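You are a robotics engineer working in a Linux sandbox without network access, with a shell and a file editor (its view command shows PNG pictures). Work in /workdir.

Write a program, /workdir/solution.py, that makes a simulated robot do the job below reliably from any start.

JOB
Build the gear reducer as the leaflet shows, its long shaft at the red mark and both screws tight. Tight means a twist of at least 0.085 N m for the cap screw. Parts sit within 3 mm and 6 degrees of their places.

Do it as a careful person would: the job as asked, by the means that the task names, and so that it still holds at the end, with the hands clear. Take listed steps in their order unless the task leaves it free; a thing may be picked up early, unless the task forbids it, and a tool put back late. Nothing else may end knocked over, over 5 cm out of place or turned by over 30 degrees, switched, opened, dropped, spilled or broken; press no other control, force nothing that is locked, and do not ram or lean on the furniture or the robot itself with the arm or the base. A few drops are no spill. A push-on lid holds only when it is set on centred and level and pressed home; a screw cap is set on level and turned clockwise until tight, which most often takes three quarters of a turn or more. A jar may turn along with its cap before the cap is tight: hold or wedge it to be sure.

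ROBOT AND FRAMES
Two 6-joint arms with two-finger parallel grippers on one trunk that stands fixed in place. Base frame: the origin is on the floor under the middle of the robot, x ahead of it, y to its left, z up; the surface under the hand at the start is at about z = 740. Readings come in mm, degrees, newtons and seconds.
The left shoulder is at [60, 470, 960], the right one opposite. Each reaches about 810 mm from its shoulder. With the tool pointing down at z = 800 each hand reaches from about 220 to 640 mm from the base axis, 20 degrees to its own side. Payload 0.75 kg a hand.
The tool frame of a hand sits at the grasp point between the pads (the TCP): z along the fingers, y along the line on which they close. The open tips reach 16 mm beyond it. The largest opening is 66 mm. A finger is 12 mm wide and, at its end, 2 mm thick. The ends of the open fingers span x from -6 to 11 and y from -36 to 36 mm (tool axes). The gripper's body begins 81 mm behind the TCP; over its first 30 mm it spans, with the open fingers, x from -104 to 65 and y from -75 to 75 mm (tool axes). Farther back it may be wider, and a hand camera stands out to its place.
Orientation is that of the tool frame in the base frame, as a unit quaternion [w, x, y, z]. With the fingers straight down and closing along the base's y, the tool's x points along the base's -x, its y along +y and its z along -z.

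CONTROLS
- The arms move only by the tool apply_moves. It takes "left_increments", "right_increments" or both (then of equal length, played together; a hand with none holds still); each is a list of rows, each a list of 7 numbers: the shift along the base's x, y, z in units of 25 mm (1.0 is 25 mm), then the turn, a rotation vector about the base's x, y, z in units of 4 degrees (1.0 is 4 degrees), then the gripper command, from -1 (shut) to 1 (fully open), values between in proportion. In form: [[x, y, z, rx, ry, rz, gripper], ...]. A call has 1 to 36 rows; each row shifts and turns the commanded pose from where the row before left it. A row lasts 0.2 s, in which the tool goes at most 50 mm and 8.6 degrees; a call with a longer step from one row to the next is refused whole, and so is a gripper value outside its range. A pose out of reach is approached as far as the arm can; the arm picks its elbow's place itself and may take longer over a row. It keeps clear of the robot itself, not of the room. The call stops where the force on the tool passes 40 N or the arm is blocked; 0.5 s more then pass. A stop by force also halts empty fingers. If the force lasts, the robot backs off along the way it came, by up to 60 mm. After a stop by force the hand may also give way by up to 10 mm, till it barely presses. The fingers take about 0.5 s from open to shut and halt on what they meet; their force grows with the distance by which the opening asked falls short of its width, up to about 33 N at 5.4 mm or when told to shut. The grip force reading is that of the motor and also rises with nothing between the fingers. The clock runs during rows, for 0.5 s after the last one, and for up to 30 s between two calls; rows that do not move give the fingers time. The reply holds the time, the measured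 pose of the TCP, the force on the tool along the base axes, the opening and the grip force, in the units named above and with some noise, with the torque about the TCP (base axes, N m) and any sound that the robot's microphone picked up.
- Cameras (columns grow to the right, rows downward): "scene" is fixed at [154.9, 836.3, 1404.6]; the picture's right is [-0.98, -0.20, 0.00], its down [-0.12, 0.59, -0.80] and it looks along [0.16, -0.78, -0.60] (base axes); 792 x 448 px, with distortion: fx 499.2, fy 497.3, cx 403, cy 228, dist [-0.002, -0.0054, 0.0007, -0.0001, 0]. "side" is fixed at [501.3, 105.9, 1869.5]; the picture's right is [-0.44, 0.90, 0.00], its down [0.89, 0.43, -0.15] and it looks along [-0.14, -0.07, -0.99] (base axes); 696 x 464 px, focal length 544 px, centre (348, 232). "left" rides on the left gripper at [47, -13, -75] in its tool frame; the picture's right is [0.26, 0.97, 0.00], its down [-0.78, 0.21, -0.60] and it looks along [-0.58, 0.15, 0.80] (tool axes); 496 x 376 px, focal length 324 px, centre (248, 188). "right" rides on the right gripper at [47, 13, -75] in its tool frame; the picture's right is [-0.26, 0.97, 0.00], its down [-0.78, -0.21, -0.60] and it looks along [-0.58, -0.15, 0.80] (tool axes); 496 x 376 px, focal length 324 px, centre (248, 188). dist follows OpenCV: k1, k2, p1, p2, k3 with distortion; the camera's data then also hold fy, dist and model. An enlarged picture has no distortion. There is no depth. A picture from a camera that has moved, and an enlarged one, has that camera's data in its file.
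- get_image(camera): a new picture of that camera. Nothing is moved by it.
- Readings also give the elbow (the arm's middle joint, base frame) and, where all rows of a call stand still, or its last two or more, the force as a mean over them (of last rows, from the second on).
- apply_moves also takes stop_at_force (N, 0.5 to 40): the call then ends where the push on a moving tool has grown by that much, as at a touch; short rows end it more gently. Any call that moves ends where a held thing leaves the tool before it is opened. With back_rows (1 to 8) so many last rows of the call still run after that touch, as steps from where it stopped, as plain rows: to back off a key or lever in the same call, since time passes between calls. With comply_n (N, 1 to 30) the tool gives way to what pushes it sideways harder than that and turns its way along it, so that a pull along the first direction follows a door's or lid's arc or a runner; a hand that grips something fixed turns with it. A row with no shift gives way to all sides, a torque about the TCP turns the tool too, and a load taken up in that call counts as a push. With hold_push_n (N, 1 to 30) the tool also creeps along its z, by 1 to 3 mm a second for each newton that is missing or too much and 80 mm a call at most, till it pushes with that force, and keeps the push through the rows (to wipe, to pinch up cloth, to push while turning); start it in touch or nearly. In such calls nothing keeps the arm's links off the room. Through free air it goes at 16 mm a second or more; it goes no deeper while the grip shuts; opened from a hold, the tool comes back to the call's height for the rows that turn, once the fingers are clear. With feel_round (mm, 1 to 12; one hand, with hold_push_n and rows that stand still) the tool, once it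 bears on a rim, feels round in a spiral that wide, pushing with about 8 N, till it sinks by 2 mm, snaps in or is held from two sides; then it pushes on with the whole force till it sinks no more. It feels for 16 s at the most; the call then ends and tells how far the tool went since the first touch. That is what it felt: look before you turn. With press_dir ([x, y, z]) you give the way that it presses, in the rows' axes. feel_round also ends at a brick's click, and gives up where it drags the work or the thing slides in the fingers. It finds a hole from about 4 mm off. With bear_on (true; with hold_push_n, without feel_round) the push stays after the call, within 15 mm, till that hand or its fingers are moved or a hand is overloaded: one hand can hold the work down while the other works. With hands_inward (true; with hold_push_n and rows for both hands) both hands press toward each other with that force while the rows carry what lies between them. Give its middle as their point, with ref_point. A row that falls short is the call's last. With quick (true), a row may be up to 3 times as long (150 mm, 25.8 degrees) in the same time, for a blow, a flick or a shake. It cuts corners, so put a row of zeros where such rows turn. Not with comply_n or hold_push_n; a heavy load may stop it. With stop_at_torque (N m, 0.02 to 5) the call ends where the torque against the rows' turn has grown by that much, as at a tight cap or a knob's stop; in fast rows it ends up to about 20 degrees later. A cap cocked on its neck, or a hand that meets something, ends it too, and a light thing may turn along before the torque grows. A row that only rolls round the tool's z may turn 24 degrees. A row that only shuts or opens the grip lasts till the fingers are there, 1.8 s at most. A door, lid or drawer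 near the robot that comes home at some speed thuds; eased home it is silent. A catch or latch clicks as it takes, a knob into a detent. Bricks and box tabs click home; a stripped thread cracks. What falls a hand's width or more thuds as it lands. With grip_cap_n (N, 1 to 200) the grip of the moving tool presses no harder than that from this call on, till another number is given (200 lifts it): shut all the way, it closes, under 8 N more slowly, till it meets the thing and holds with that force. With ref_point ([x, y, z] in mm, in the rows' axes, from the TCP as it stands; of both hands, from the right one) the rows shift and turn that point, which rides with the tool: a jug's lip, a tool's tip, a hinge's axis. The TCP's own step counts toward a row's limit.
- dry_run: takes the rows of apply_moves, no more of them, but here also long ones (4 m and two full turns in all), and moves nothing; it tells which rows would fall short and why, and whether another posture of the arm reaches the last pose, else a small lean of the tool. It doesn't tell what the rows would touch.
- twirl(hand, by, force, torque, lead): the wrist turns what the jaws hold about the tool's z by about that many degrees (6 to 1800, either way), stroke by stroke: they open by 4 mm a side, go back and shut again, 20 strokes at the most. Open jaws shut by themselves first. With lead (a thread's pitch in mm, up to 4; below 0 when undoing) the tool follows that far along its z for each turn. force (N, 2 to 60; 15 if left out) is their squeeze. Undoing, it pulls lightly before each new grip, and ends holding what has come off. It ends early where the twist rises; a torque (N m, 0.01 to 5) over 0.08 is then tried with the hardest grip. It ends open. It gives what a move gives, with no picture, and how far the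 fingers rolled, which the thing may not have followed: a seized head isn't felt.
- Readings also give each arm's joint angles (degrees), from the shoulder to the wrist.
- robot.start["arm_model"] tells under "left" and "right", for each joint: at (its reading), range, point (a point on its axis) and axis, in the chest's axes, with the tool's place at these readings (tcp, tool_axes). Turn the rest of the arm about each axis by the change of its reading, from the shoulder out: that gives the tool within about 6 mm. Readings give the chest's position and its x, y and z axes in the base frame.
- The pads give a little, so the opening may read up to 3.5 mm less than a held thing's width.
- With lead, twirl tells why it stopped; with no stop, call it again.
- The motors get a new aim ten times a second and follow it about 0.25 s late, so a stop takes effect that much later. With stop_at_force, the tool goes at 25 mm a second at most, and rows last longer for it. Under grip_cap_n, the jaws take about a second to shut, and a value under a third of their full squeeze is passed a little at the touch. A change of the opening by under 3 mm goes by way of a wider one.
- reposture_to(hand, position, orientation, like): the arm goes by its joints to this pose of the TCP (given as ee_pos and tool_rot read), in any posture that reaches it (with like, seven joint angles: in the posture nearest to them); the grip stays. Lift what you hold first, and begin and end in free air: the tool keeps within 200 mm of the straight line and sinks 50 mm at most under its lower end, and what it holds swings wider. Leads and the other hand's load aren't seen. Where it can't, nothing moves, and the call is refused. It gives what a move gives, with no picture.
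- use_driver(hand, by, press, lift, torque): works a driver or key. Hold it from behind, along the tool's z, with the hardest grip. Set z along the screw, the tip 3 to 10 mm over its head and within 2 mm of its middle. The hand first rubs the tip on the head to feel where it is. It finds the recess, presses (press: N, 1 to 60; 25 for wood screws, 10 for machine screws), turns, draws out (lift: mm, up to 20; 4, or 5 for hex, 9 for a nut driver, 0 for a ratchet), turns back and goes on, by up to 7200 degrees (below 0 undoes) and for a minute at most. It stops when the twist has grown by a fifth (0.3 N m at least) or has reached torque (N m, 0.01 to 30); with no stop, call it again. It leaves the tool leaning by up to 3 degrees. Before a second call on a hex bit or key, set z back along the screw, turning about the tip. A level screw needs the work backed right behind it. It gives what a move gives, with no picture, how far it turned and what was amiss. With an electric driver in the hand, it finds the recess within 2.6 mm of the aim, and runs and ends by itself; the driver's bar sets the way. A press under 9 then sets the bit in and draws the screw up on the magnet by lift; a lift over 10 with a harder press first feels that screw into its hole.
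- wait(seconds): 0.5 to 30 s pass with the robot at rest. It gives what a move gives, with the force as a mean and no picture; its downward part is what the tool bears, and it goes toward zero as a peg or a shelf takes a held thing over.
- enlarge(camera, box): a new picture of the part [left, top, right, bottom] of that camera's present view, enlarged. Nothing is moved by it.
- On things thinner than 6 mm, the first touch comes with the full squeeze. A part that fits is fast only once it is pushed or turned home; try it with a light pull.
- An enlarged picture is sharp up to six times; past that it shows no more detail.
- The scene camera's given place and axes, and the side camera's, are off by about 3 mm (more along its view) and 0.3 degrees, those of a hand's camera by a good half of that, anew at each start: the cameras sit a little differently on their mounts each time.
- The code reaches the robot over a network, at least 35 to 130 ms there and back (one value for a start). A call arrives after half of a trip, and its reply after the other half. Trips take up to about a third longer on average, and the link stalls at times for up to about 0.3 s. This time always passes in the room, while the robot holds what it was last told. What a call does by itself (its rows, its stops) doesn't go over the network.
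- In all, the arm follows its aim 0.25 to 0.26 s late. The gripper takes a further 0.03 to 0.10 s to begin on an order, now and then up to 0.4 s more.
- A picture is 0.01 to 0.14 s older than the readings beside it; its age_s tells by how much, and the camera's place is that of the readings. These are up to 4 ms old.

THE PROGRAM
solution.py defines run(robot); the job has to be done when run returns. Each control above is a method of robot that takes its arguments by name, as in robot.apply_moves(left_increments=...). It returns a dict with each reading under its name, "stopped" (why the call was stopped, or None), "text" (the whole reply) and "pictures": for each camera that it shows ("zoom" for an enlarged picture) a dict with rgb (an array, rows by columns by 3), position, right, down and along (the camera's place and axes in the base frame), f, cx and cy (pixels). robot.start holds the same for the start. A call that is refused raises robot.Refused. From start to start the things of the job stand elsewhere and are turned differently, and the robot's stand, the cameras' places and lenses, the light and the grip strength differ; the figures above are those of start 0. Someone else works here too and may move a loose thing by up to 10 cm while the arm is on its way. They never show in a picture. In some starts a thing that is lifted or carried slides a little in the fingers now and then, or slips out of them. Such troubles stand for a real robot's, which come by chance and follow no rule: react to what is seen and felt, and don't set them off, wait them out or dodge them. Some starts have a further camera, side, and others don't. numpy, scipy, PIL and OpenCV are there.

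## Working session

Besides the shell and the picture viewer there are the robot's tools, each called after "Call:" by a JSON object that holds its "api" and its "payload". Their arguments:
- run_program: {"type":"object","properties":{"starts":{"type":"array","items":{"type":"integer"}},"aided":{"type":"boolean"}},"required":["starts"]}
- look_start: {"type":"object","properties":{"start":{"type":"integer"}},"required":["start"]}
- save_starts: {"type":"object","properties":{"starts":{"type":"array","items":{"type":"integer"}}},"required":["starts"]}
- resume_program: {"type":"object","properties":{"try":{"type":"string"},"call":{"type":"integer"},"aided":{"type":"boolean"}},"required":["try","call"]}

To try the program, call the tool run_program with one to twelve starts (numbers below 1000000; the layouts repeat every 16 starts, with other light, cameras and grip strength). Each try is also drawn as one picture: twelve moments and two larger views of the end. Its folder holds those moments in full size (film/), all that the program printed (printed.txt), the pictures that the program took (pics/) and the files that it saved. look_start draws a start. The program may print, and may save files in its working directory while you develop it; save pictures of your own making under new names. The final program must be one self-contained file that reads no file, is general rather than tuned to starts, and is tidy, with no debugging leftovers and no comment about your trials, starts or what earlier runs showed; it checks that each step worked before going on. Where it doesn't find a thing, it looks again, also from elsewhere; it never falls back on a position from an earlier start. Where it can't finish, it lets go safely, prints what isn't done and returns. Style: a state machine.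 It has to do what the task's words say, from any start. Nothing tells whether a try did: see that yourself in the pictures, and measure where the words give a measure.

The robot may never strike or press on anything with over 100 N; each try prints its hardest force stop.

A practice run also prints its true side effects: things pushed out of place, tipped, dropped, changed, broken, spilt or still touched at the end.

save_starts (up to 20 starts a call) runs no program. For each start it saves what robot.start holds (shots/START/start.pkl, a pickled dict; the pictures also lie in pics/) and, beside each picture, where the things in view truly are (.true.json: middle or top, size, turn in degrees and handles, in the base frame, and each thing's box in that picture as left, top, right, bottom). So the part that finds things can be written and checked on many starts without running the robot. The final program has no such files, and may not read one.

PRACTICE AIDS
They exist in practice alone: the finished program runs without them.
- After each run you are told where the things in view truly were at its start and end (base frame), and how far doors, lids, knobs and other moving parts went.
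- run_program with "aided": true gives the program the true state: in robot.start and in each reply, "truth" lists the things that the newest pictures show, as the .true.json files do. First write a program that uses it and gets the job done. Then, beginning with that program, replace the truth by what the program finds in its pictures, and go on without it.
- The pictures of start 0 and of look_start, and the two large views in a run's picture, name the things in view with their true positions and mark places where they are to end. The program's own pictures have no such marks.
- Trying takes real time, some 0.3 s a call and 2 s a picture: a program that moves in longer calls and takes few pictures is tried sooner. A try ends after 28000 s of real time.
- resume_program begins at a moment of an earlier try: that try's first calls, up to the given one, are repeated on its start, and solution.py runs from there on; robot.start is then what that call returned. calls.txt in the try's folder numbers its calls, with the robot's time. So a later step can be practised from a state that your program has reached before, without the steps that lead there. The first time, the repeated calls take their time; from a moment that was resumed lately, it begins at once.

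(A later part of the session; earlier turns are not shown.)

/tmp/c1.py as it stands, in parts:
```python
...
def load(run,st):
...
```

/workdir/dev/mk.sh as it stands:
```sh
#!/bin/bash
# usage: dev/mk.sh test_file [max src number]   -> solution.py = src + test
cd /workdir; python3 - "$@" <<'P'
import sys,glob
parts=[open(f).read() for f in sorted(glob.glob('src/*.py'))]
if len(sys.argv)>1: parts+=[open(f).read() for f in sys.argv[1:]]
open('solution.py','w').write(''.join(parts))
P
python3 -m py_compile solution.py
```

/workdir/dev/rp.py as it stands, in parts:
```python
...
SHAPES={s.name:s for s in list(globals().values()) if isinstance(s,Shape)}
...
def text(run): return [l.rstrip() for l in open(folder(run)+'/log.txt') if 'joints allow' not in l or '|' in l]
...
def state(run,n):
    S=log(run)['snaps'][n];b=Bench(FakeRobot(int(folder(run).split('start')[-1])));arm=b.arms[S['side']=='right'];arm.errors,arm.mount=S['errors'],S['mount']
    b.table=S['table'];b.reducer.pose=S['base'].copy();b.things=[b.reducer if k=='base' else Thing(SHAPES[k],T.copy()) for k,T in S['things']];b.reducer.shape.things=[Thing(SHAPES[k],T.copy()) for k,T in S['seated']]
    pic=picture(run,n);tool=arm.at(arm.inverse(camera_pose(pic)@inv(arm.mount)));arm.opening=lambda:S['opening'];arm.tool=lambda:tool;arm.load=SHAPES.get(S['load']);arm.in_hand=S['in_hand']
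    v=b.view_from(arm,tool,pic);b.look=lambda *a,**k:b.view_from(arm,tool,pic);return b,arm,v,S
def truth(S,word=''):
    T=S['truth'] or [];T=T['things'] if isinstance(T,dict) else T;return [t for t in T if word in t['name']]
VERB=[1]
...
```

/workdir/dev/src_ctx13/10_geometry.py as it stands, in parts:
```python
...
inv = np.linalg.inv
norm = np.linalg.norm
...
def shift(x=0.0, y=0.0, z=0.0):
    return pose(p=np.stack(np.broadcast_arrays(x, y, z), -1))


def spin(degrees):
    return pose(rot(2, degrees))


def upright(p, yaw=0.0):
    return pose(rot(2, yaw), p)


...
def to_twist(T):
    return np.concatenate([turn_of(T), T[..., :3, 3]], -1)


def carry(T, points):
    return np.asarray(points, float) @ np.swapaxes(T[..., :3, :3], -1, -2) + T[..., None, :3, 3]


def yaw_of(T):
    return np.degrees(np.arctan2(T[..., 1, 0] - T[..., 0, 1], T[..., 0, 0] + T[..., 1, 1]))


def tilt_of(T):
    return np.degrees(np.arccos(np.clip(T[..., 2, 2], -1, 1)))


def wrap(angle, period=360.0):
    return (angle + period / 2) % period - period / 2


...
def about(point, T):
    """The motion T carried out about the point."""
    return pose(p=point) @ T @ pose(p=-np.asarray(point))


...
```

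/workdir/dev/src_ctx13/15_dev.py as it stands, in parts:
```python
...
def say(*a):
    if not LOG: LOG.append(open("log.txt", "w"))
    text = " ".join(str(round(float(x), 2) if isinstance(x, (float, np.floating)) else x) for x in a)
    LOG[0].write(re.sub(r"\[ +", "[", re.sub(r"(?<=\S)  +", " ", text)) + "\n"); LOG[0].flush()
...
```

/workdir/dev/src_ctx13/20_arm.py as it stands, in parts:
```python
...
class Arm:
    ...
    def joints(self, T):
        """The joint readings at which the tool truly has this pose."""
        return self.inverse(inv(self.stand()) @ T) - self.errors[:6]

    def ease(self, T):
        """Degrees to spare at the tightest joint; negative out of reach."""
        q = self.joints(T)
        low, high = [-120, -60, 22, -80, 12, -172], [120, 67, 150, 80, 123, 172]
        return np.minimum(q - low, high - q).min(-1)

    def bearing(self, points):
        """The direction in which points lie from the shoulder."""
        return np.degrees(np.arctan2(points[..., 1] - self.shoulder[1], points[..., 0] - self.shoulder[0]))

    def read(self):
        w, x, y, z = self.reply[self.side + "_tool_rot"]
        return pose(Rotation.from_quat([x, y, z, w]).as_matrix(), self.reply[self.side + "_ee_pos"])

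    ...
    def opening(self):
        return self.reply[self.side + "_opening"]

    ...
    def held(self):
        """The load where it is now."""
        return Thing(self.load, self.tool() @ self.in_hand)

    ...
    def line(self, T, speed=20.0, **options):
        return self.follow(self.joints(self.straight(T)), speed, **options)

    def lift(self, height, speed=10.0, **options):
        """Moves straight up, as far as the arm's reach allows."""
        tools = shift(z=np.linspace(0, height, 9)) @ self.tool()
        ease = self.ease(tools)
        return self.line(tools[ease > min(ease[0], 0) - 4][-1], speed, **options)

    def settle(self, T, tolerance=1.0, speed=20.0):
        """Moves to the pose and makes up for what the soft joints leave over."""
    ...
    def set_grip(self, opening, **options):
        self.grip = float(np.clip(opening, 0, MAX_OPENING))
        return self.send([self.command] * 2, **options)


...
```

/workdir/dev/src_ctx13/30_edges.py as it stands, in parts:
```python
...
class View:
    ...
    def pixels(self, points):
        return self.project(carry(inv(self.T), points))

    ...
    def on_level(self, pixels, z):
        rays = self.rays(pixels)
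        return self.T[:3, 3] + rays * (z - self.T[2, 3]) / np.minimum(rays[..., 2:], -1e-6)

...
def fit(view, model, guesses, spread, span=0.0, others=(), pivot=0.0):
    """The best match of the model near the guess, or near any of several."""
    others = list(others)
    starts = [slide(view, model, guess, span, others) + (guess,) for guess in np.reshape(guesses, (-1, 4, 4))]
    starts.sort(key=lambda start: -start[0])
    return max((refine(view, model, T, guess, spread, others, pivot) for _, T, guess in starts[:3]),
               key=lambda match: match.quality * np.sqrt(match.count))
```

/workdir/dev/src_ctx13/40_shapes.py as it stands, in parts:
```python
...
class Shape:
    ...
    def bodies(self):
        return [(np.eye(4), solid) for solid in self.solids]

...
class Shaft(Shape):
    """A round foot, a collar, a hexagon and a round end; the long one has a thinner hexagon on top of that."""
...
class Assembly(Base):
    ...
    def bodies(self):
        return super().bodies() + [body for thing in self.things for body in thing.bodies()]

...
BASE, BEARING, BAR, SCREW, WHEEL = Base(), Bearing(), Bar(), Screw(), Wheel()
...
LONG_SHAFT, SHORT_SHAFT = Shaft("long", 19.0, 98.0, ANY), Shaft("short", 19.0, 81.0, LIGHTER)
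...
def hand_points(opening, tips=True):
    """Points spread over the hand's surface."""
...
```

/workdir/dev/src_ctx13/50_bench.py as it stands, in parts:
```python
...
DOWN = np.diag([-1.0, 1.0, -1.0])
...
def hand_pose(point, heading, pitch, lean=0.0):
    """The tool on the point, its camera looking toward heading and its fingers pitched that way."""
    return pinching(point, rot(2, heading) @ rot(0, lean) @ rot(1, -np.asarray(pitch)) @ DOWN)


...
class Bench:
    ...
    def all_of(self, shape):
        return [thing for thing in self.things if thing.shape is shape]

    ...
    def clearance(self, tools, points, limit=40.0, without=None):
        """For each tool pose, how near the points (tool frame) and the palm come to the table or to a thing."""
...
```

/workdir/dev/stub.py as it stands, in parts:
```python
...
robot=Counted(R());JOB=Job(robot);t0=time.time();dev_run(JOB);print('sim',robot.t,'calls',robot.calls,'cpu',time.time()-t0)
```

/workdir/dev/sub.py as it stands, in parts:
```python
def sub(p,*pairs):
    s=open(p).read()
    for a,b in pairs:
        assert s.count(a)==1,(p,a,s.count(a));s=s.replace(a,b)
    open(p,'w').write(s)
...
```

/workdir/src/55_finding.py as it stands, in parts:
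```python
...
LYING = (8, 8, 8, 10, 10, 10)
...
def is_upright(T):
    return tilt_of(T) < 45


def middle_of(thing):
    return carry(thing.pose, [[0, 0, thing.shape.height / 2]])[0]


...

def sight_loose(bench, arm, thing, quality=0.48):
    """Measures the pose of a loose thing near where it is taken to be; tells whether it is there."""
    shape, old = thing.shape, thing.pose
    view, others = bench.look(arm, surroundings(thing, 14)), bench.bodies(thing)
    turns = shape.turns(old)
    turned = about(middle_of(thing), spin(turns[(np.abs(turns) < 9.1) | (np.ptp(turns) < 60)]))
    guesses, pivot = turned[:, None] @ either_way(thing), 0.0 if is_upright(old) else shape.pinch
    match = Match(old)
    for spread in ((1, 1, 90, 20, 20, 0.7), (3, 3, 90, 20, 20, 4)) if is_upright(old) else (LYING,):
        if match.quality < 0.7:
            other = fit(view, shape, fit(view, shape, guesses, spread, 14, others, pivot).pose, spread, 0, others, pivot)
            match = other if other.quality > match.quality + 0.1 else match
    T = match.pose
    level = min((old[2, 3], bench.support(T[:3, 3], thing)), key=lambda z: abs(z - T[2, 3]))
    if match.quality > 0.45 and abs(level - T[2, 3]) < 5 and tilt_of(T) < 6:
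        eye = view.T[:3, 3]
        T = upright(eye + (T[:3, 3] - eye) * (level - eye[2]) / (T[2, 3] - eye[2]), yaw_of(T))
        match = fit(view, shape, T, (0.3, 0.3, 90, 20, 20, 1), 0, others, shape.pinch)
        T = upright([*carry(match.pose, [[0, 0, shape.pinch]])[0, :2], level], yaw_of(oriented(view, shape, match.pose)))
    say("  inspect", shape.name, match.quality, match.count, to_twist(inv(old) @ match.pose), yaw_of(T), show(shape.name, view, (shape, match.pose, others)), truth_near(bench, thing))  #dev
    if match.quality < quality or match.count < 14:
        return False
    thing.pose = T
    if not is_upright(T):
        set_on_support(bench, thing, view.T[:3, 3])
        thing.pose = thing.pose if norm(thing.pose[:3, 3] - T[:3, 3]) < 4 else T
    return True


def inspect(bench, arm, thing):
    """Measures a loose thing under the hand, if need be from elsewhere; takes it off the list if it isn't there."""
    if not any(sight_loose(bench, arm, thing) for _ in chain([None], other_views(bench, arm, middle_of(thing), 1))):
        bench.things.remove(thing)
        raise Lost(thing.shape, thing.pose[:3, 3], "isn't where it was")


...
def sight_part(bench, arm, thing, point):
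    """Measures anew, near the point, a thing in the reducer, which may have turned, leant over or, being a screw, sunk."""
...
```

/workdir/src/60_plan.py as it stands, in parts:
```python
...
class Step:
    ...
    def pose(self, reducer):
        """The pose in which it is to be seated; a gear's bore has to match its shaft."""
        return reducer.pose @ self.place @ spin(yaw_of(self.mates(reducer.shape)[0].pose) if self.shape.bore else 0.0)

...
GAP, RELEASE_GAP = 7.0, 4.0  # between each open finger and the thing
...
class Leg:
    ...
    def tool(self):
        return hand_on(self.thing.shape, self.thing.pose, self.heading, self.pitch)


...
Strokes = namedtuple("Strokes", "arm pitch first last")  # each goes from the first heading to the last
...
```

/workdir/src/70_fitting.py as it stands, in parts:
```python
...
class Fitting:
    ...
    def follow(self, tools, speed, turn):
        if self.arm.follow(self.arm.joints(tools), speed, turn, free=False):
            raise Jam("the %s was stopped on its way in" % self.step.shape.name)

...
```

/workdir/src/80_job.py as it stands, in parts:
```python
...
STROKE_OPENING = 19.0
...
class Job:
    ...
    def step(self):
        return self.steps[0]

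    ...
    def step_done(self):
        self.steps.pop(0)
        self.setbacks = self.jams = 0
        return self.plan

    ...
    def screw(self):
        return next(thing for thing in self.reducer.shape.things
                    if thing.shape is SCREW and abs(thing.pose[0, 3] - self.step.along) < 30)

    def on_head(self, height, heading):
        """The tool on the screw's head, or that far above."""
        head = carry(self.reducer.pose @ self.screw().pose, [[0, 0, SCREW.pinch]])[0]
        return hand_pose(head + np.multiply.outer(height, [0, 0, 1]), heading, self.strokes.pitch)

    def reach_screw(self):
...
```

View /tmp/a.png

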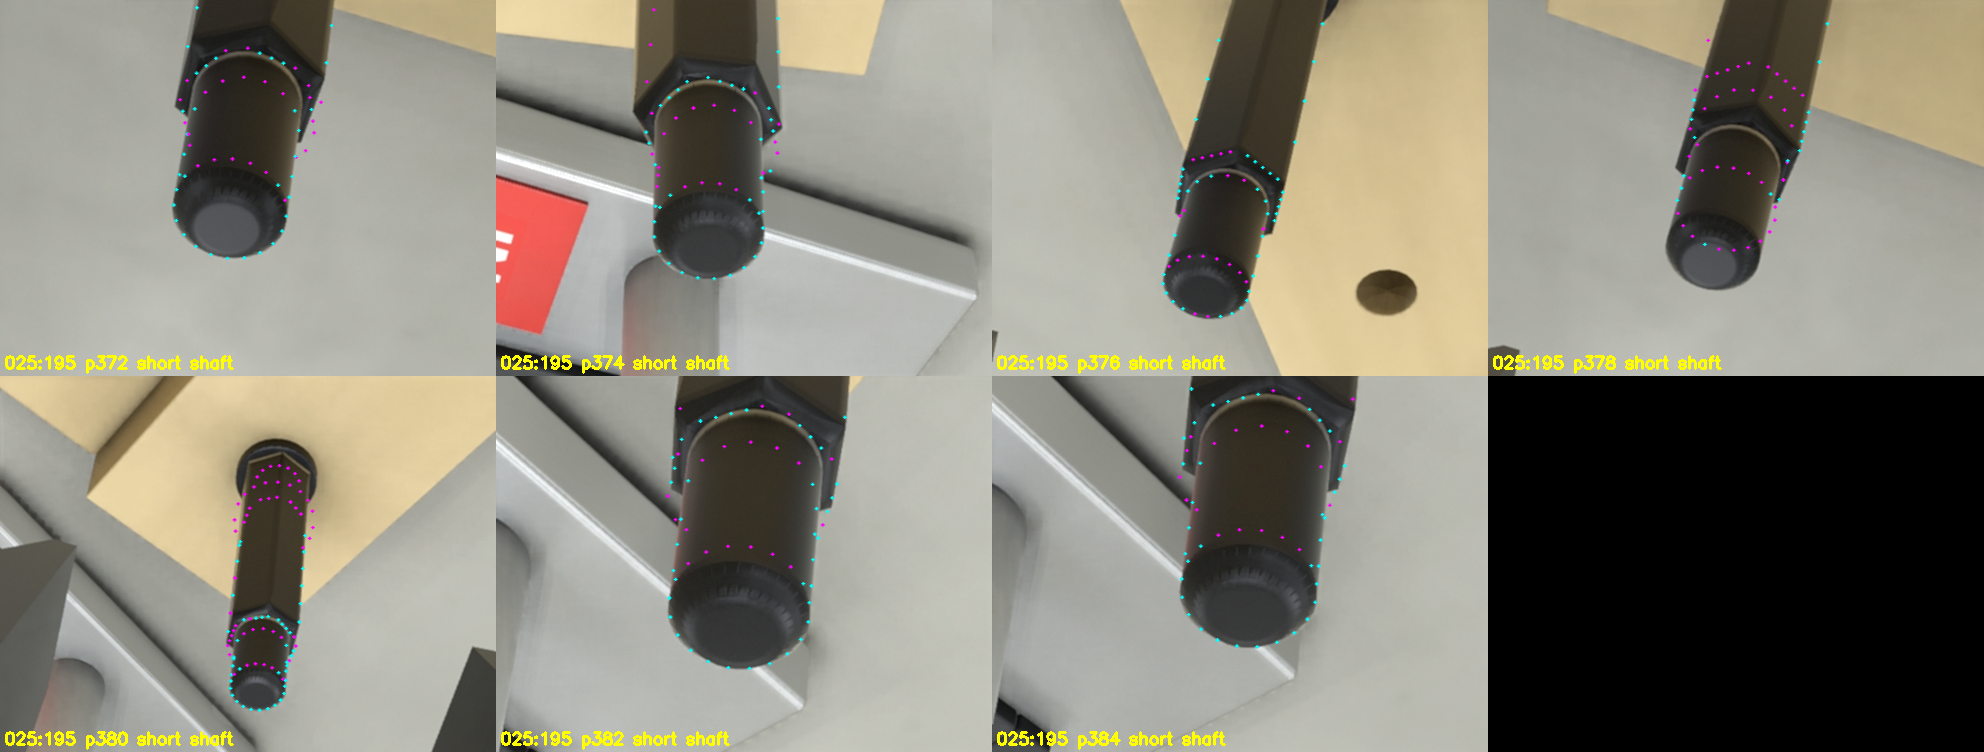

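```bash
cd /workdir; cat > /tmp/t.py <<'E'
exec(open('/workdir/dev/rp.py').read())
import re
for st in (195,192,193,196,197,199,203,206,207):
  run=f'025:{st}'
  for l in text(run):
    m=re.match(r'  inspect (\w+ shaft) .*\[p(\d+)',l)
    if not m: continue
    n=int(m[2]);shape=SHAPES[m[1]];b,arm,v,S=state(run,n);thing=b.all_of(shape)[0];old=thing.pose;others=b.bodies(thing)
    if st==195 and n>372 and n<390: old=first
    if st==195 and n==372: first=old
    turns=shape.turns(old);guesses=about(middle_of(thing),spin(turns[(np.abs(turns)<9.1)|(np.ptp(turns)<60)]))@old if old is thing.pose else old@spin(turns)
    out=f'{st} {n} {m[1][:5]}'
    for spread in ((1,1,90,20,20,.7),(.5,.5,90,20,20,4),(3,3,90,20,20,4)):
        M=fit(v,shape,fit(v,shape,guesses,spread,14,others).pose,spread,0,others);out+=f' | {M.quality:.2f} {M.count} t{tilt_of(M.pose):.1f} z{M.pose[2,3]-old[2,3]:.1f} y{yaw_of(M.pose)%60:.0f}'
    tr=[t for t in truth(S,m[1])];print(out,'  true',tr and tr[0]['yaw']%60)
E
python3 /tmp/t.py
```

```text
195 346 long  | 0.85 76 t2.2 z0.5 y58 | 0.87 77 t0.1 z3.1 y59 | 0.83 74 t2.1 z0.7 y59   true 30.0
195 372 short | 0.79 44 t1.4 z3.5 y59 | 0.82 46 t0.3 z4.2 y59 | 0.82 46 t2.6 z4.2 y1   true 30.0
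195 374 short | 0.76 45 t1.9 z3.2 y56 | 0.78 46 t0.8 z4.8 y58 | 0.79 46 t1.6 z4.7 y58   true 30.0
195 376 short | 0.65 43 t0.8 z1.7 y3 | 0.76 51 t0.2 z3.8 y60 | 0.77 53 t0.4 z3.9 y59   true 30.0
195 378 short | 0.78 47 t1.5 z3.3 y60 | 0.83 50 t0.3 z4.1 y60 | 0.79 48 t2.5 z4.1 y60   true 30.0
195 380 short | 0.73 66 t0.7 z0.1 y57 | 0.71 65 t0.5 z0.9 y58 | 0.71 65 t0.6 z0.4 y57   true 30.0
195 382 short | 0.80 43 t0.7 z3.4 y59 | 0.76 41 t0.4 z3.8 y59 | 0.83 45 t1.7 z3.8 y59   true 30.0
195 384 short | 0.61 34 t0.9 z1.3 y13 | 0.72 36 t0.4 z3.9 y59 | 0.72 36 t1.6 z3.6 y59   true 30.0
195 414 stepp | 0.70 74 t0.4 z0.5 y5 | 0.68 72 t0.5 z1.5 y5 | 0.72 76 t0.6 z1.7 y5   true 29.0
195 440 stepp | 0.72 81 t0.5 z-0.1 y16 | 0.71 81 t0.5 z-0.3 y14 | 0.69 78 t0.5 z-0.2 y16   true 43.0
195 443 stepp | 0.71 71 t0.9 z0.8 y16 | 0.75 75 t0.3 z1.1 y16 | 0.77 77 t0.9 z1.2 y15   true 43.0
192 250 long  | 0.88 99 t1.1 z-0.3 y53 | 0.85 82 t1.5 z-2.8 y59 | 0.73 70 t1.7 z-4.4 y55   true 25.0
192 276 short | 0.79 71 t0.1 z2.1 y54 | 0.81 73 t0.4 z4.4 y55 | 0.79 71 t0.5 z4.5 y55   true 25.0
192 308 stepp | 0.67 64 t0.3 z0.8 y58 | 0.68 65 t0.6 z4.2 y54 | 0.68 65 t0.6 z4.4 y54   true 24.0
193 276 long  | 0.80 73 t2.2 z1.3 y53 | 0.71 66 t0.1 z1.7 y52 | 0.85 77 t2.0 z1.9 y53   true 24.0
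193 278 long  | 0.72 85 t1.3 z0.3 y57 | 0.75 92 t0.6 z2.6 y57 | 0.72 81 t1.1 z1.6 y57   true 24.0
193 300 long  | 0.65 59 t2.7 z0.6 y11 | 0.59 54 t1.0 z2.6 y12 | 0.65 59 t5.5 z-3.0 y11   true 41.0
193 302 long  | 0.73 94 t1.6 z-0.4 y17 | 0.72 93 t1.6 z-0.6 y17 | 0.73 94 t2.2 z-3.1 y17   true 41.0
193 305 long  | 0.80 51 t1.2 z0.7 y11 | 0.83 53 t0.2 z0.7 y11 | 0.79 50 t3.8 z-0.2 y12   true 41.0
193 340 short | 0.58 35 t2.6 z-0.7 y49 | 0.52 31 t0.8 z-1.7 y52 | 0.59 36 t7.8 z2.7 y51   true 24.0
193 342 short | 0.80 73 t0.8 z0.2 y56 | 0.76 70 t0.5 z4.0 y52 | 0.79 73 t0.9 z5.6 y50   true 24.0
193 371 stepp | 0.69 57 t1.8 z0.6 y53 | 0.75 62 t0.4 z1.5 y53 | 0.70 58 t2.4 z-0.0 y55   true 23.0
196 255 long  | 0.80 84 t1.8 z0.2 y59 | 0.77 82 t0.6 z2.5 y0 | 0.81 82 t2.3 z-1.1 y59   true 30.0
196 280 short | 0.68 43 t1.8 z2.2 y6 | 0.79 50 t0.7 z4.3 y6 | 0.92 58 t1.9 z4.4 y2   true 30.0
196 282 short | 0.76 69 t1.0 z-0.1 y56 | 0.77 70 t0.4 z1.4 y58 | 0.77 70 t1.0 z-0.2 y56   true 30.0
196 307 stepp | 0.75 47 t0.9 z1.5 y0 | 0.75 47 t0.8 z1.7 y0 | 0.75 47 t0.8 z1.6 y0   true 30.0
197 287 long  | 0.84 88 t1.6 z1.1 y2 | 0.89 94 t0.9 z3.2 y3 | 0.89 94 t1.0 z2.9 y3   true 33.0
197 312 short | 0.83 49 t2.9 z2.6 y6 | 0.88 52 t1.0 z5.0 y4 | 0.86 51 t1.7 z4.8 y4   true 33.0
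197 314 short | 0.75 69 t0.7 z0.5 y3 | 0.76 70 t0.3 z2.2 y3 | 0.76 70 t0.4 z1.9 y3   true 33.0
197 341 stepp | 0.79 46 t0.8 z1.3 y19 | 0.88 45 t0.8 z3.4 y1 | 0.86 44 t1.5 z3.8 y2   true 32.0
199 416 long  | 0.84 92 t1.5 z0.4 y7 | 0.84 92 t1.2 z1.8 y7 | 0.85 93 t1.5 z0.4 y7   true 36.0
199 434 long  | 0.67 83 t0.3 z0.2 y52 | 0.69 86 t0.4 z0.9 y51 | 0.69 86 t0.4 z0.8 y51   true 21.0
199 437 long  | 0.76 93 t0.3 z1.1 y50 | 0.75 91 t0.2 z3.1 y50 | 0.74 90 t0.2 z3.2 y50   true 21.0
199 463 short | 0.73 66 t0.2 z1.3 y13 | 0.77 69 t0.2 z2.5 y12 | 0.77 69 t0.2 z2.5 y12   true 36.0
199 482 short | 0.67 63 t0.2 z2.0 y57 | 0.74 70 t0.1 z3.7 y50 | 0.76 71 t0.1 z3.7 y51   true 21.0
199 485 short | 0.73 68 t0.2 z1.6 y50 | 0.80 74 t0.0 z2.6 y50 | 0.80 74 t0.1 z2.9 y50   true 21.0
199 519 stepp | 0.61 64 t0.1 z1.1 y49 | 0.64 68 t0.1 z1.9 y9 | 0.63 67 t0.1 z1.9 y9   true 36.0
199 539 stepp | 0.62 69 t0.3 z1.2 y38 | 0.60 67 t0.1 z2.2 y2 | 0.59 66 t0.1 z2.2 y2   true 27.0
199 542 stepp | 0.59 58 t0.9 z0.7 y59 | 0.61 60 t0.6 z1.4 y60 | 0.57 56 t0.8 z1.0 y59   true 27.0
203 353 long  | 0.86 76 t2.2 z2.0 y40 | 0.84 73 t1.1 z3.7 y41 | 0.83 74 t1.4 z3.3 y40   true 10.0
203 384 short | 0.84 49 t2.2 z3.0 y39 | 0.85 50 t0.4 z4.1 y39 | 0.91 53 t2.5 z4.0 y39   true 10.0
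203 386 short | 0.78 71 t1.2 z1.1 y49 | 0.77 70 t0.5 z2.4 y49 | 0.79 72 t0.8 z2.2 y49   true 10.0
203 419 stepp | 0.61 64 t0.2 z0.4 y56 | 0.61 63 t0.2 z1.2 y54 | 0.60 61 t0.8 z4.0 y40   true 10.0
203 440 stepp | 0.59 66 t0.2 z1.1 y46 | 0.64 72 t0.2 z2.8 y40 | 0.65 73 t0.2 z2.8 y40   true 12.0
203 443 stepp | 0.76 84 t0.1 z1.6 y42 | 0.79 88 t0.3 z3.0 y41 | 0.79 88 t0.3 z3.2 y41   true 12.0
206 355 long  | 0.88 99 t1.6 z1.1 y60 | 0.88 103 t0.2 z3.5 y1 | 0.88 104 t0.2 z3.4 y1   true 31.0
206 379 long  | 0.65 80 t0.4 z0.5 y11 | 0.65 80 t0.2 z1.3 y11 | 0.70 85 t2.0 z-5.7 y16   true 42.0
206 382 long  | 0.66 59 t2.0 z0.7 y12 | 0.78 69 t0.3 z2.9 y11 | 0.69 61 t2.4 z0.3 y12   true 42.0
206 410 short | 0.78 47 t1.5 z3.1 y5 | 0.82 49 t0.5 z4.1 y4 | 0.85 51 t1.8 z4.0 y6   true 31.0
206 412 short | 0.77 71 t0.8 z0.3 y58 | 0.80 74 t0.3 z2.0 y59 | 0.79 73 t0.5 z1.5 y58   true 31.0
206 447 stepp | 0.74 70 t0.0 z1.2 y1 | 0.70 67 t0.4 z2.8 y1 | 0.68 64 t0.5 z3.6 y1   true 31.0
207 360 long  | 0.80 70 t1.0 z1.0 y58 | 0.80 70 t0.9 z1.0 y57 | 0.80 70 t1.2 z1.4 y58   true 29.0
207 391 short | 0.81 69 t0.1 z2.8 y58 | 0.80 67 t0.3 z4.4 y59 | 0.81 68 t0.3 z4.5 y59   true 29.0
207 413 short | 0.67 64 t0.1 z2.1 y18 | 0.82 79 t0.4 z4.3 y14 | 0.81 78 t0.4 z4.4 y14   true 44.0
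207 416 short | 0.73 53 t0.4 z2.1 y12 | 0.87 61 t0.2 z4.5 y13 | 0.84 59 t0.3 z4.4 y13   true 44.0
207 460 stepp | 0.64 62 t0.9 z0.4 y59 | 0.64 63 t0.9 z0.4 y59 | 0.63 62 t0.5 z0.9 y57   true 28.0
207 483 stepp | 0.64 70 t0.4 z1.0 y16 | 0.69 76 t0.4 z3.3 y10 | 0.70 77 t0.4 z3.1 y11   true 39.0
207 486 stepp | 0.73 74 t0.4 z0.4 y12 | 0.73 74 t0.1 z0.7 y12 | 0.71 72 t0.4 z0.7 y12   true 39.0
```

```bash
cd /workdir; cat > /tmp/t.py <<'E'
exec(open('/workdir/dev/rp.py').read())
b,arm,v,S=state('025:195',372);thing=b.all_of(SHORT_SHAFT)[0];print(thing.pose, SHORT_SHAFT.turns(thing.pose))
f0=fit
def fit(*a,**k):
    M=f0(*a,**k);print('   fit',np.shape(a[2]),a[3],round(M.quality,2),M.count,to_twist(inv(thing.pose)@M.pose));return M
sight_loose(b,arm,thing)
E
python3 /tmp/t.py; sed -n '/^def slide/,/^def refine/p' src/30_edges.py; sed -n 1,32p src/40_shapes.py
```

```text
[[  0.48   0.88   0.   551.33]
 [ -0.88   0.48   0.   183.2 ]
 [  0.     0.     1.   744.79]
 [  0.     0.     0.     1.  ]] [-30. -20. -10.   0.  10.  20.]
   fit (6, 1, 4, 4) (1, 1, 90, 20, 20, 0.7) 0.7 39 [-0.71  0.62  1.44 -1.63 -1.74  1.91]
   fit (4, 4) (1, 1, 90, 20, 20, 0.7) 0.79 44 [-1.32  0.52  0.75 -1.9  -3.56  3.46]
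   fit (4, 4) (0.3, 0.3, 90, 20, 20, 1) 0.37 19 [ 0.05  0.13  5.27 -2.29 -3.22  1.61]
  inspect short shaft 0.37 19 [ 0.05  0.13  5.27 -2.29 -3.22  1.61] -55.98  
def slide(view, model, T, span, others):
    """Slides the model over the table, by up to span, to where its edges meet most contrast; gives score and pose."""
    edges = visible_edges(view, model, T, others)
    if len(edges) < 10:
        return 0.0, T
    edges = edges[np.linspace(0, len(edges) - 1, min(len(edges), 100)).astype(int)]
    local = inv(view.T) @ T
    points, (_, normal) = carry(local, edges[:, :3]), view.normals(local, edges)
    scale = view.focal / points[:, 2].mean()
    step = max(min(span / 8, model.grain), 1.2 / scale, span / 25)
    line = np.arange(-np.ceil(span / step), np.ceil(span / step) + 1) * step
    shifts = np.column_stack(grid(line, line, [0.0]))
    pixels = view.project(points + (shifts @ view.T[:3, :3])[:, None])
    across = normal * max(1.5, 0.7 * step * scale)
    found = contrast(view.colours(pixels + across) - view.colours(pixels - across), edges[:, 9:])
    scores = np.sqrt(np.clip(found, 0, 60)).mean(1) - 0.3 * (norm(shifts, axis=1) / max(span, step)) ** 2
    return scores.max() * min(1, len(edges) / 40) ** 0.5, pose(p=shifts[scores.argmax()]) @ T


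def refine(view, model, T, guess, spread, others, pivot):


# ---------------------------------------------------------------- the shapes of the things
# Each shape stands on its origin with z up.

def lying(angle, height):
    return pose(rot(1, angle), (0, 0, height))


class Shape:
    name = ""
    period = 0.0     # the turn after which it looks the same; 0 if it is round
    grain = 1.2      # about half the distance between its edges
    height = 0.0
    radius = 0.0     # of its footprint
    solids = ()
    width = 0.0      # between the fingers
    pinch = 0.0      # the height at which it is gripped
    grips = 10       # the steps, in degrees, in which the hand may be turned round it
    fits = 10        # and those in which it may be turned in its place
    mouths = ()      # where other things go into it or over it
    leeway = 0.3     # how far its top may lie off its place once it is seated
    on_shaft = False  # whether it goes over a shaft, which it might pull out when it is lifted again
    bore = None      # a model that tells its turn, where its own edges leave that open
    paint = None     # the colour by which it is first noticed,
    patch = (0, 0)   # the least and the most area of that colour,
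    spots = ()       # where the middle of such an area may lie,
    span = 8.0       # and how far off that middle may seem to be
    stands = np.eye(4)  # its usual pose on the table,
    lies = None         # and that of a rod that has fallen over

    def bodies(self):
```

```bash
cd /workdir; cat > /tmp/t.py <<'E'
exec(open('/workdir/dev/rp.py').read())
import re,sys
VERB[0]=0
C=[]
for st in (195,192,193,196,197,199,203,206,207):
  run=f'025:{st}'
  for l in text(run):
    m=re.match(r'  inspect (\w+ shaft) .*\[p(\d+)',l)
    if not m or st==195 and 372<int(m[2])<390: continue
    n=int(m[2]);shape=SHAPES[m[1]];b,arm,v,S=state(run,n);C.append((shape,b,arm,v,b.all_of(shape)[0]))
E0=Shaft.edges
for s in map(float,sys.argv[1:]):
    def edges(self,eye):
        E=E0(self,eye).copy();E[:,:2]*=s;return E
    Shaft.edges=edges;R={}
    for shape,b,arm,v,thing in C:
        old=thing.pose;others=b.bodies(thing);guesses=old@spin(shape.turns(old));r=[]
        for spread in ((1,1,90,20,20,.7),(.5,.5,90,20,20,4)):
            M=fit(v,shape,fit(v,shape,guesses,spread,14,others).pose,spread,0,others);r+=[M.quality,tilt_of(M.pose),M.pose[2,3]-old[2,3]]
        r.append(sight_loose(b,arm,thing));thing.pose=old
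        R.setdefault(shape.name,[]).append(r)
    for k,r in R.items(): print(s,k,np.mean(r,0),np.std(r,0)[-2].round(1))
E
export OMP_NUM_THREADS=1; python3 /tmp/t.py 1 1.015 > /tmp/o1 & python3 /tmp/t.py 1.03 1.045 > /tmp/o2; wait; cat /tmp/o1 /tmp/o2
```

```text
1.0 long shaft [0.78 1.46 0.64 0.78 0.64 1.83 0.88] 1.6
1.0 short shaft [0.75 1.02 1.65 0.79 0.42 3.25 0.67] 1.6
1.0 stepped shaft [0.68 0.53 0.85 0.7  0.41 1.94 1.  ] 1.2
1.015 long shaft [0.78 1.5  0.28 0.77 0.79 0.18 0.88] 2.4
1.015 short shaft [0.77 1.17 1.18 0.77 0.51 1.94 0.72] 1.3
1.015 stepped shaft [0.67 0.57 0.37 0.68 0.4  0.91 1.  ] 1.2
1.03 long shaft [ 0.79  1.65  0.01  0.76  0.86 -1.09  0.94] 2.4
1.03 short shaft [0.77 1.26 0.55 0.75 0.73 0.85 0.67] 1.1
1.03 stepped shaft [ 0.66  0.69 -0.07  0.67  0.5  -0.69  1.  ] 1.1
1.045 long shaft [ 0.77  1.69 -0.57  0.74  0.99 -2.39  0.71] 2.2
1.045 short shaft [ 0.74  1.43 -0.26  0.72  0.85 -0.96  0.67] 2.0
1.045 stepped shaft [ 0.63  0.69 -0.71  0.65  0.61 -1.95  1.  ] 1.3
```

```bash
cd /workdir; python3 - <<'E'
exec(open('/workdir/dev/sub.py').read())
sub('src/55_finding.py',
('''        eye = view.T[:3, 3]
        T = upright(eye + (T[:3, 3] - eye) * (level - eye[2]) / (T[2, 3] - eye[2]), yaw_of(T))
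        match = fit(view, shape, T, (0.3, 0.3, 90, 20, 20, 1), 0, others, shape.pinch)
''','''        middle = view.on_level(view.pixels(carry(T, [[0, 0, shape.pinch]]))[0], level + shape.pinch)
        match = fit(view, shape, upright([*middle[:2], level], yaw_of(T)), (0.3, 0.3, 90, 20, 20, 1), 1.5, others, shape.pinch)
'''),
("for spread in ((1, 1, 90, 20, 20, 0.7), (3, 3, 90, 20, 20, 4)) if is_upright(old) else (LYING,):",
 "for spread in ((1, 1, 90, 20, 20, 0.7), (0.5, 0.5, 90, 20, 20, 4), (3, 3, 90, 20, 20, 4)) if is_upright(old) else (LYING,):"))
E
export OMP_NUM_THREADS=1; python3 /tmp/t.py 1 > /tmp/o1 & python3 /tmp/t.py 1.02 > /tmp/o2; wait; cat /tmp/o1 /tmp/o2
```

```text
1.0 long shaft [0.78 1.46 0.64 0.78 0.64 1.83 1.  ] 1.6
1.0 short shaft [0.75 1.02 1.65 0.79 0.42 3.25 1.  ] 1.6
1.0 stepped shaft [0.68 0.53 0.85 0.7  0.41 1.94 1.  ] 1.2
1.02 long shaft [0.79 1.51 0.32 0.77 0.72 0.07 1.  ] 2.0
1.02 short shaft [0.76 1.12 1.14 0.78 0.58 1.82 1.  ] 1.0
1.02 stepped shaft [0.67 0.52 0.14 0.67 0.44 0.36 1.  ] 1.3
```

```bash
cd /workdir; cat > /tmp/t.py <<'E'
exec(open('/workdir/dev/rp.py').read())
import re,sys
VERB[0]=0
new=sight_loose
src=open('/workdir/dev/src_ctx13/55_finding.py').read();i=src.index('def sight_loose');exec(src[i:src.index('def inspect')]);old_f=sight_loose
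for st in sys.argv[1:]:
  run=f'025:{st}';N=0
  for l in text(run):
    m=re.match(r'  inspect ([a-z ]+) [01]\..*\[p(\d+)',l)
    if not m: continue
    n=int(m[2]);shape=SHAPES[m[1]];b,arm,v,S=state(run,n);P=[T for k,T in S.get('shown',[(0,[])])[0][1] and [(0,S['shown'][0][1][0][2])]][0]
    if not b.all_of(shape): continue
    thing=min(b.all_of(shape),key=lambda t:norm(t.pose[:3,3]-P[:3,3]));T=thing.pose;r=[]
    for f in (old_f,new):
        thing.pose=T;ok=f(b,arm,thing);r.append((ok,thing.pose))
    N+=1;d=to_twist(inv(r[0][1])@r[1][1])
    if r[0][0]!=r[1][0] or norm(d[3:])>.7 or shape.period and abs(wrap(d[2],shape.period))>3: print(st,n,shape.name,r[0][0],r[1][0],d)
  print(st,N)
E
export OMP_NUM_THREADS=1; python3 /tmp/t.py 192 193 195 196 208 > /tmp/o1 2>&1 & python3 /tmp/t.py 197 199 203 206 207 > /tmp/o2 2>&1; wait; cat /tmp/o1 /tmp/o2
```

```text
192 250 long shaft True True [ 0.    0.   -5.97  0.16 -0.43  0.  ]
192 22
193 276 long shaft False True [ 0.    0.   -0.98 -0.52 -0.08  0.  ]
193 300 long shaft False True [ 0.    0.    0.44  0.6  -0.03  0.  ]
193 302 long shaft True True [0.   0.   1.23 1.45 1.44 0.  ]
193 340 short shaft False True [ 0.    0.   -2.34  0.36  3.61  0.  ]
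193 371 stepped shaft True True [ 0.    0.   -2.12  0.22  0.77  0.  ]
193 399 small gear True True [ 0.    0.   -0.19  0.59  0.61  0.  ]
193 30
195 346 long shaft True True [ 0.    0.   -2.98  0.62  1.07  0.  ]
195 372 short shaft False True [ 0.    0.    0.67 -1.26 -1.92  0.  ]
195 378 short shaft False True [-5.87  3.5   1.79 -2.08 -6.77  0.83]
195 443 stepped shaft True True [ 0.    0.    2.28 -0.91  0.13  0.  ]
195 41
196 280 short shaft False True [ 0.    0.    4.85 -1.07 -1.9   0.  ]
196 38
208 7
197 287 long shaft True True [  0.     0.   -10.09   0.74   0.6    0.  ]
197 312 short shaft False True [ 0.    0.    0.39 -2.86 -5.74  0.  ]
197 34
199 539 stepped shaft True True [  0.     0.   -11.57   0.12   0.09   0.  ]
199 31
203 384 short shaft False True [ 0.    0.    0.31  2.86 -3.36  0.  ]
203 28
206 410 short shaft False True [ 0.    0.    3.87 -1.73 -0.64  0.  ]
206 771 screw True True [ 0.    0.   -0.    0.65  0.51  0.  ]
206 30
207 413 short shaft True True [ 0.    0.   -5.52 -0.09 -0.29  0.  ]
207 1061 hand wheel False True [ 0.    0.    0.    0.06 -0.56  0.  ]
207 35
```

```bash
cd /workdir; cp dev/t_full.py dev/t_full_025.py; cat > dev/t_full.py <<'E'

DROPS = {n: ((0, 3, 6, 13, 14, 15, 16, 17), "") for n in (224, 226, 230)}
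PROBE = {224: (30, 45), 226: (40, 20), 230: (None, None)}
def dev_setup(job, n):
    global stroke_plan
    plan, first, recover, lift_out, give_up, leave = job.plan, [True], job.recover, job.lift_out, job.give_up, job.leave_screw
    keep, names = DROPS.get(n, (None, "")); names = names.split(); real = stroke_plan; probing = []
    def forced(bench, head):
        pitch = PROBE[n][job.step.along > 0]
        if probing or pitch is None: return real(bench, head)
        S = real(bench, head); headings = S.arm.bearing(head) + np.arange(-55, 56, 5.0); tools = hand_pose(head, headings, pitch)
        ok = headings[(S.arm.ease(tools) > 2) & (bench.clearance(tools, hand_points(SCREW.width + 2 * RELEASE_GAP, False), 5) > 2)]
        return Strokes(S.arm, pitch, ok[-1], ok[0]) if len(ok) > 8 and len(ok) == 1 + round(np.ptp(ok) / 5) else S
    def probe():
        job.arm.lift(25, 8); probing.append(1)
        try:
            job.reach_screw(); arm, screw, S = job.arm, job.screw(), job.strokes; h0 = (S.first + S.last) / 2 + 50
            arm.follow(arm.joints(job.on_head(1.5, np.linspace(S.first, h0, 14)[1:])), 45, 15, quick=True)
            for thr in (0.05, 0.095, 0.095, 0.14, 0.2, None, None, 0):
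                sight_part(job.bench, arm, screw, arm.tool()[:3, 3]); arm.settle(job.on_head(0.5, h0), 1.2)
                sight_part(job.bench, arm, screw, arm.tool()[:3, 3]); say("PROBE", thr, "pitch", S.pitch, "pic", job.robot.calls + 1)
                if thr == 0: break
                arm.set_grip(0); headings = np.linspace(h0, h0 - 100, 14)
                stopped = arm.follow(arm.joints(job.on_head(0 * headings, headings)[1:]), 45, 4, free=False, **({"stop_at_torque": thr} if thr else {}))
                reached = headings.mean() + wrap(yaw_of(arm.tool() @ pose(DOWN)) - headings.mean())
                say("PROBED", thr, h0 - reached, arm.opening(), arm.reply[arm.side + "_gripper_force"], arm.reply[arm.side + "_moment"], stopped)
                arm.set_grip(STROKE_OPENING); arm.follow(arm.joints(job.on_head(1.5, np.linspace(reached, h0, 14)[1:])), 45, 15, quick=True)
        except Exception: say(traceback.format_exc())
        probing.clear(); return leave()
    if n in PROBE: stroke_plan = forced; job.leave_screw = probe
    def wrapped():
        if first and keep: job.steps = [job.steps[k] for k in keep]
        first.clear()
        if job.robot.t > 2600: return job.finish
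        return plan()
    def limited():
        if job.robot.t > 2600 or job.setbacks > 8: return skip
        return recover()
    def skip():
        give_up()
        if not keep or job.robot.t > 2600 or job.arm.load: return job.finish
        job.undone.append(job.step); job.lost_at = None; return job.step_done()
    def dropping():
        state = lift_out(); arm = job.arm; name = arm.load.name.split()[0]
        if name in names:
            names.remove(name); arm.lift(70, 10); d = job.reducer.pose[:2, 3] - arm.tool()[:2, 3]; arm.line(shift(*(40 * d / norm(d))) @ arm.tool()); say("DROP", name, arm.held().pose[:3, 3]); arm.set_grip(arm.load.width + 8); arm.set_grip(0)
        return state
    for f, name in ((wrapped, "plan"), (limited, "recover"), (skip, "give_up"), (dropping, "lift_out")):
        f.__name__ = name; setattr(job, name, f)
E
cat dev/stub.py | head -60; export OMP_NUM_THREADS=1; (timeout 500 python3 dev/stub.py 224 dev/t_full.py 2>&1 | tail -4) & (FAIL=0.05 timeout 500 python3 dev/stub.py 229 dev/t_full.py 2>&1 | tail -4); wait
```

```text
"""kinematic stub with an oracle for sight: catches crashes only"""
import sys,pickle,os,json,numpy as np,time
n=int(sys.argv[1]);ARGV=sys.argv;sys.argv=sys.argv[:1];__name__='stub'
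exec(open('/workdir/dev/planall.py').read());world=layout(n%16)
for f in ['/workdir/src/15_dev.py']+ARGV[2:]: exec(open(f).read())
os.makedirs(f'/tmp/x_start{n}',exist_ok=True);os.chdir(f'/tmp/x_start{n}')
if not world.all_of(TOOL_BLOCK):
    P=upright([300,-500,740]);world.things+=[Thing(TOOL_BLOCK,P)]+[Thing(s,P@T) for s,T in COMES_WITH[TOOL_BLOCK]]
s0=pickle.load(open(f'/workdir/shots/{n%32}/start.pkl','rb'));rng=np.random.default_rng(n);P_FAIL=float(os.environ.get('FAIL',0))
class R:
    start=s0;Refused=EOFError
    def __init__(s): s.A={k:Arm(s,k) for k in('left','right')};s.T={k:a.read() for k,a in s.A.items()};s.o=dict(left=66,right=66);s.t=0;s.floor=None
    def rep(s,**k):
        r=dict(s0);r['t']=s.t;r['text']='t: 0'
        for a,T in s.T.items():
            x,y,z,w=Rotation.from_matrix(T[:3,:3]).as_quat();r[a+'_tool_rot']=[w,x,y,z];r[a+'_ee_pos']=T[:3,3].tolist();r[a+'_opening']=s.o[a]
        r.update(k);return r
    def apply_moves(s,**k):
        for a,arm in s.A.items():
            for row in k.get(a+'_increments',[]):
                row=np.array(row);assert np.linalg.norm(row[:3])<=2 and np.linalg.norm(row[3:6])<=2.15*(3 if k.get('quick') else 1) and abs(row[6])<=1,row
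                C=arm.command;arm.command=pose(Rotation.from_rotvec(row[3:6]*4,degrees=True).as_matrix()@C[:3,:3],C[:3,3]+25*row[:3]);s.o[a]=33*(row[6]+1) or JOB.step.shape.width-1;s.t+=.2
                q=arm.inverse(arm.command);q0=arm.inverse(s.T[a]);sag,f=arm.slack(q0);sag,f=arm.slack(q-sag);s.T[a]=arm.forward(np.clip(q0,q-sag-f,q-sag+f))
        s.t+=.6
        stopped="stub" if rng.random()<P_FAIL/5 else "torque" if "stop_at_torque" in k and rng.random()<.3 else None
        if stopped:
            for a,arm in s.A.items():
                if a+'_increments' in k: arm.command=s.T[a]
        if rng.random()<P_FAIL/10 and JOB.arm.load:
            s.o[JOB.arm.side]=0;s.drop(JOB.arm.load)
        return s.rep(stopped=stopped)
    def drop(s,shape):
        spots,c=free_spots(JOB.bench,shape);world.things.append(Thing(shape,pose(p=spots[rng.integers(len(spots))])@(shape.stands if shape.lies is None else shape.lies)))
    def get_image(s,camera):
        r=s.enlarge(camera,0);r['pictures'][camera]=r['pictures']['zoom'];return r
    def enlarge(s,camera,box):
        C=s.T[camera]@s.A[camera].mount;p=dict(s0['pictures'][camera]);p.update(position=C[:3,3],right=C[:3,0],down=C[:3,1],along=C[:3,2]);return s.rep(pictures={'zoom':p})
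def fit(v,m,g,*a,**k):
    g=np.reshape(g,(-1,4,4))
    if m is BASE: return Match(world.reducer.pose,.9,99,.9,np.eye(6))
    if rng.random()<P_FAIL:
        if JOB.leg and m is JOB.leg.thing.shape and JOB.leg.thing in JOB.bench.things and len(world.all_of(m))<2: world.things.append(Thing(m,JOB.leg.thing.pose))
        return Match(g[0],.1,3,.1,np.eye(6))
    return Match(g[len(g)//2],.9,99,.9,np.eye(6))
def notice(bench,arm,missing):
    v=bench.look(arm)
    for t in list(world.things):
        s=BASE if t is world.reducer else t.shape
        if s in missing() and v.inside(v.pixels([t.pose[:3,3]]),20)[0]:
            register(bench,Thing(s,t.pose),missing())
            for o in list(world.things):
                if o is not world.reducer and (o is t or o.shape in [x for x,_ in COMES_WITH.get(s,[])]): world.things.remove(o)
if P_FAIL:
    real=Fitting.is_past;Fitting.is_past=lambda s,l:real(s,l) and rng.random()>.3
robot=Counted(R());JOB=Job(robot);t0=time.time();dev_run(JOB);print('sim',robot.t,'calls',robot.calls,'cpu',time.time()-t0)
Not done: tightening the screw -118 mm along the base and 1 more
sim 979.4000000000736 calls 616 cpu 8.774814128875732
The reducer is built and both screws are tight.
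sim 1681.0000000001544 calls 1122 cpu 25.559741497039795
```

```bash
cd /workdir; grep -c Traceback /tmp/x_start224/log.txt /tmp/x_start229/log.txt; grep "PROBE\|== strokes" /tmp/x_start224/log.txt | head -8 | cut -c1-150; grep -A8 "^-- survey" /tmp/x_start229/log.txt | head -12 | cut -c1-120; dev/mk.sh dev/t_full.py
```

```text
/tmp/x_start224/log.txt:0
/tmp/x_start229/log.txt:0
===== strokes left 30 13.28 -96.72
===== strokes left 0.0 98.28 -181.72
PROBE 0.05 pitch 0.0 pic 429
PROBED 0.05 99.95 8.7 0.0 [-0.01, 0.02, 0.01] None
PROBE 0.1 pitch 0.0 pic 436
PROBED 0.1 100.0 8.7 0.0 [-0.01, 0.02, 0.01] torque
PROBE 0.1 pitch 0.0 pic 442
PROBED 0.1 100.04 8.7 0.0 [-0.01, 0.02, 0.01] torque
-- survey l bridge bar t 981.2 call 675
  base 0.9 99 [0. 0. 0. 0. 0. 0.] [p679]
   part long shaft 0.9 99 [-60. 0. 122.] 10.0 was [-60. 0.] 10.0 [p680]
   part short shaft 0.9 99 [0. 0. 105.] 97.28 was [0. 0.] 97.28 [p681]
   part stepped shaft 0.9 99 [60. 0. 105.] 33.52 was [60. 0.] 33.52 [p682]
-- approach l bridge bar t 989.8 call 681
  inspect bridge bar 0.9 99 [0. 0. -7.8 -0. 0. 0. ] -94.83 [p684] []
-- grasp l bridge bar t 993.0 call 683
  grasp [0. 0. -0. 0.1 -0.1 0. ] 27.0
```

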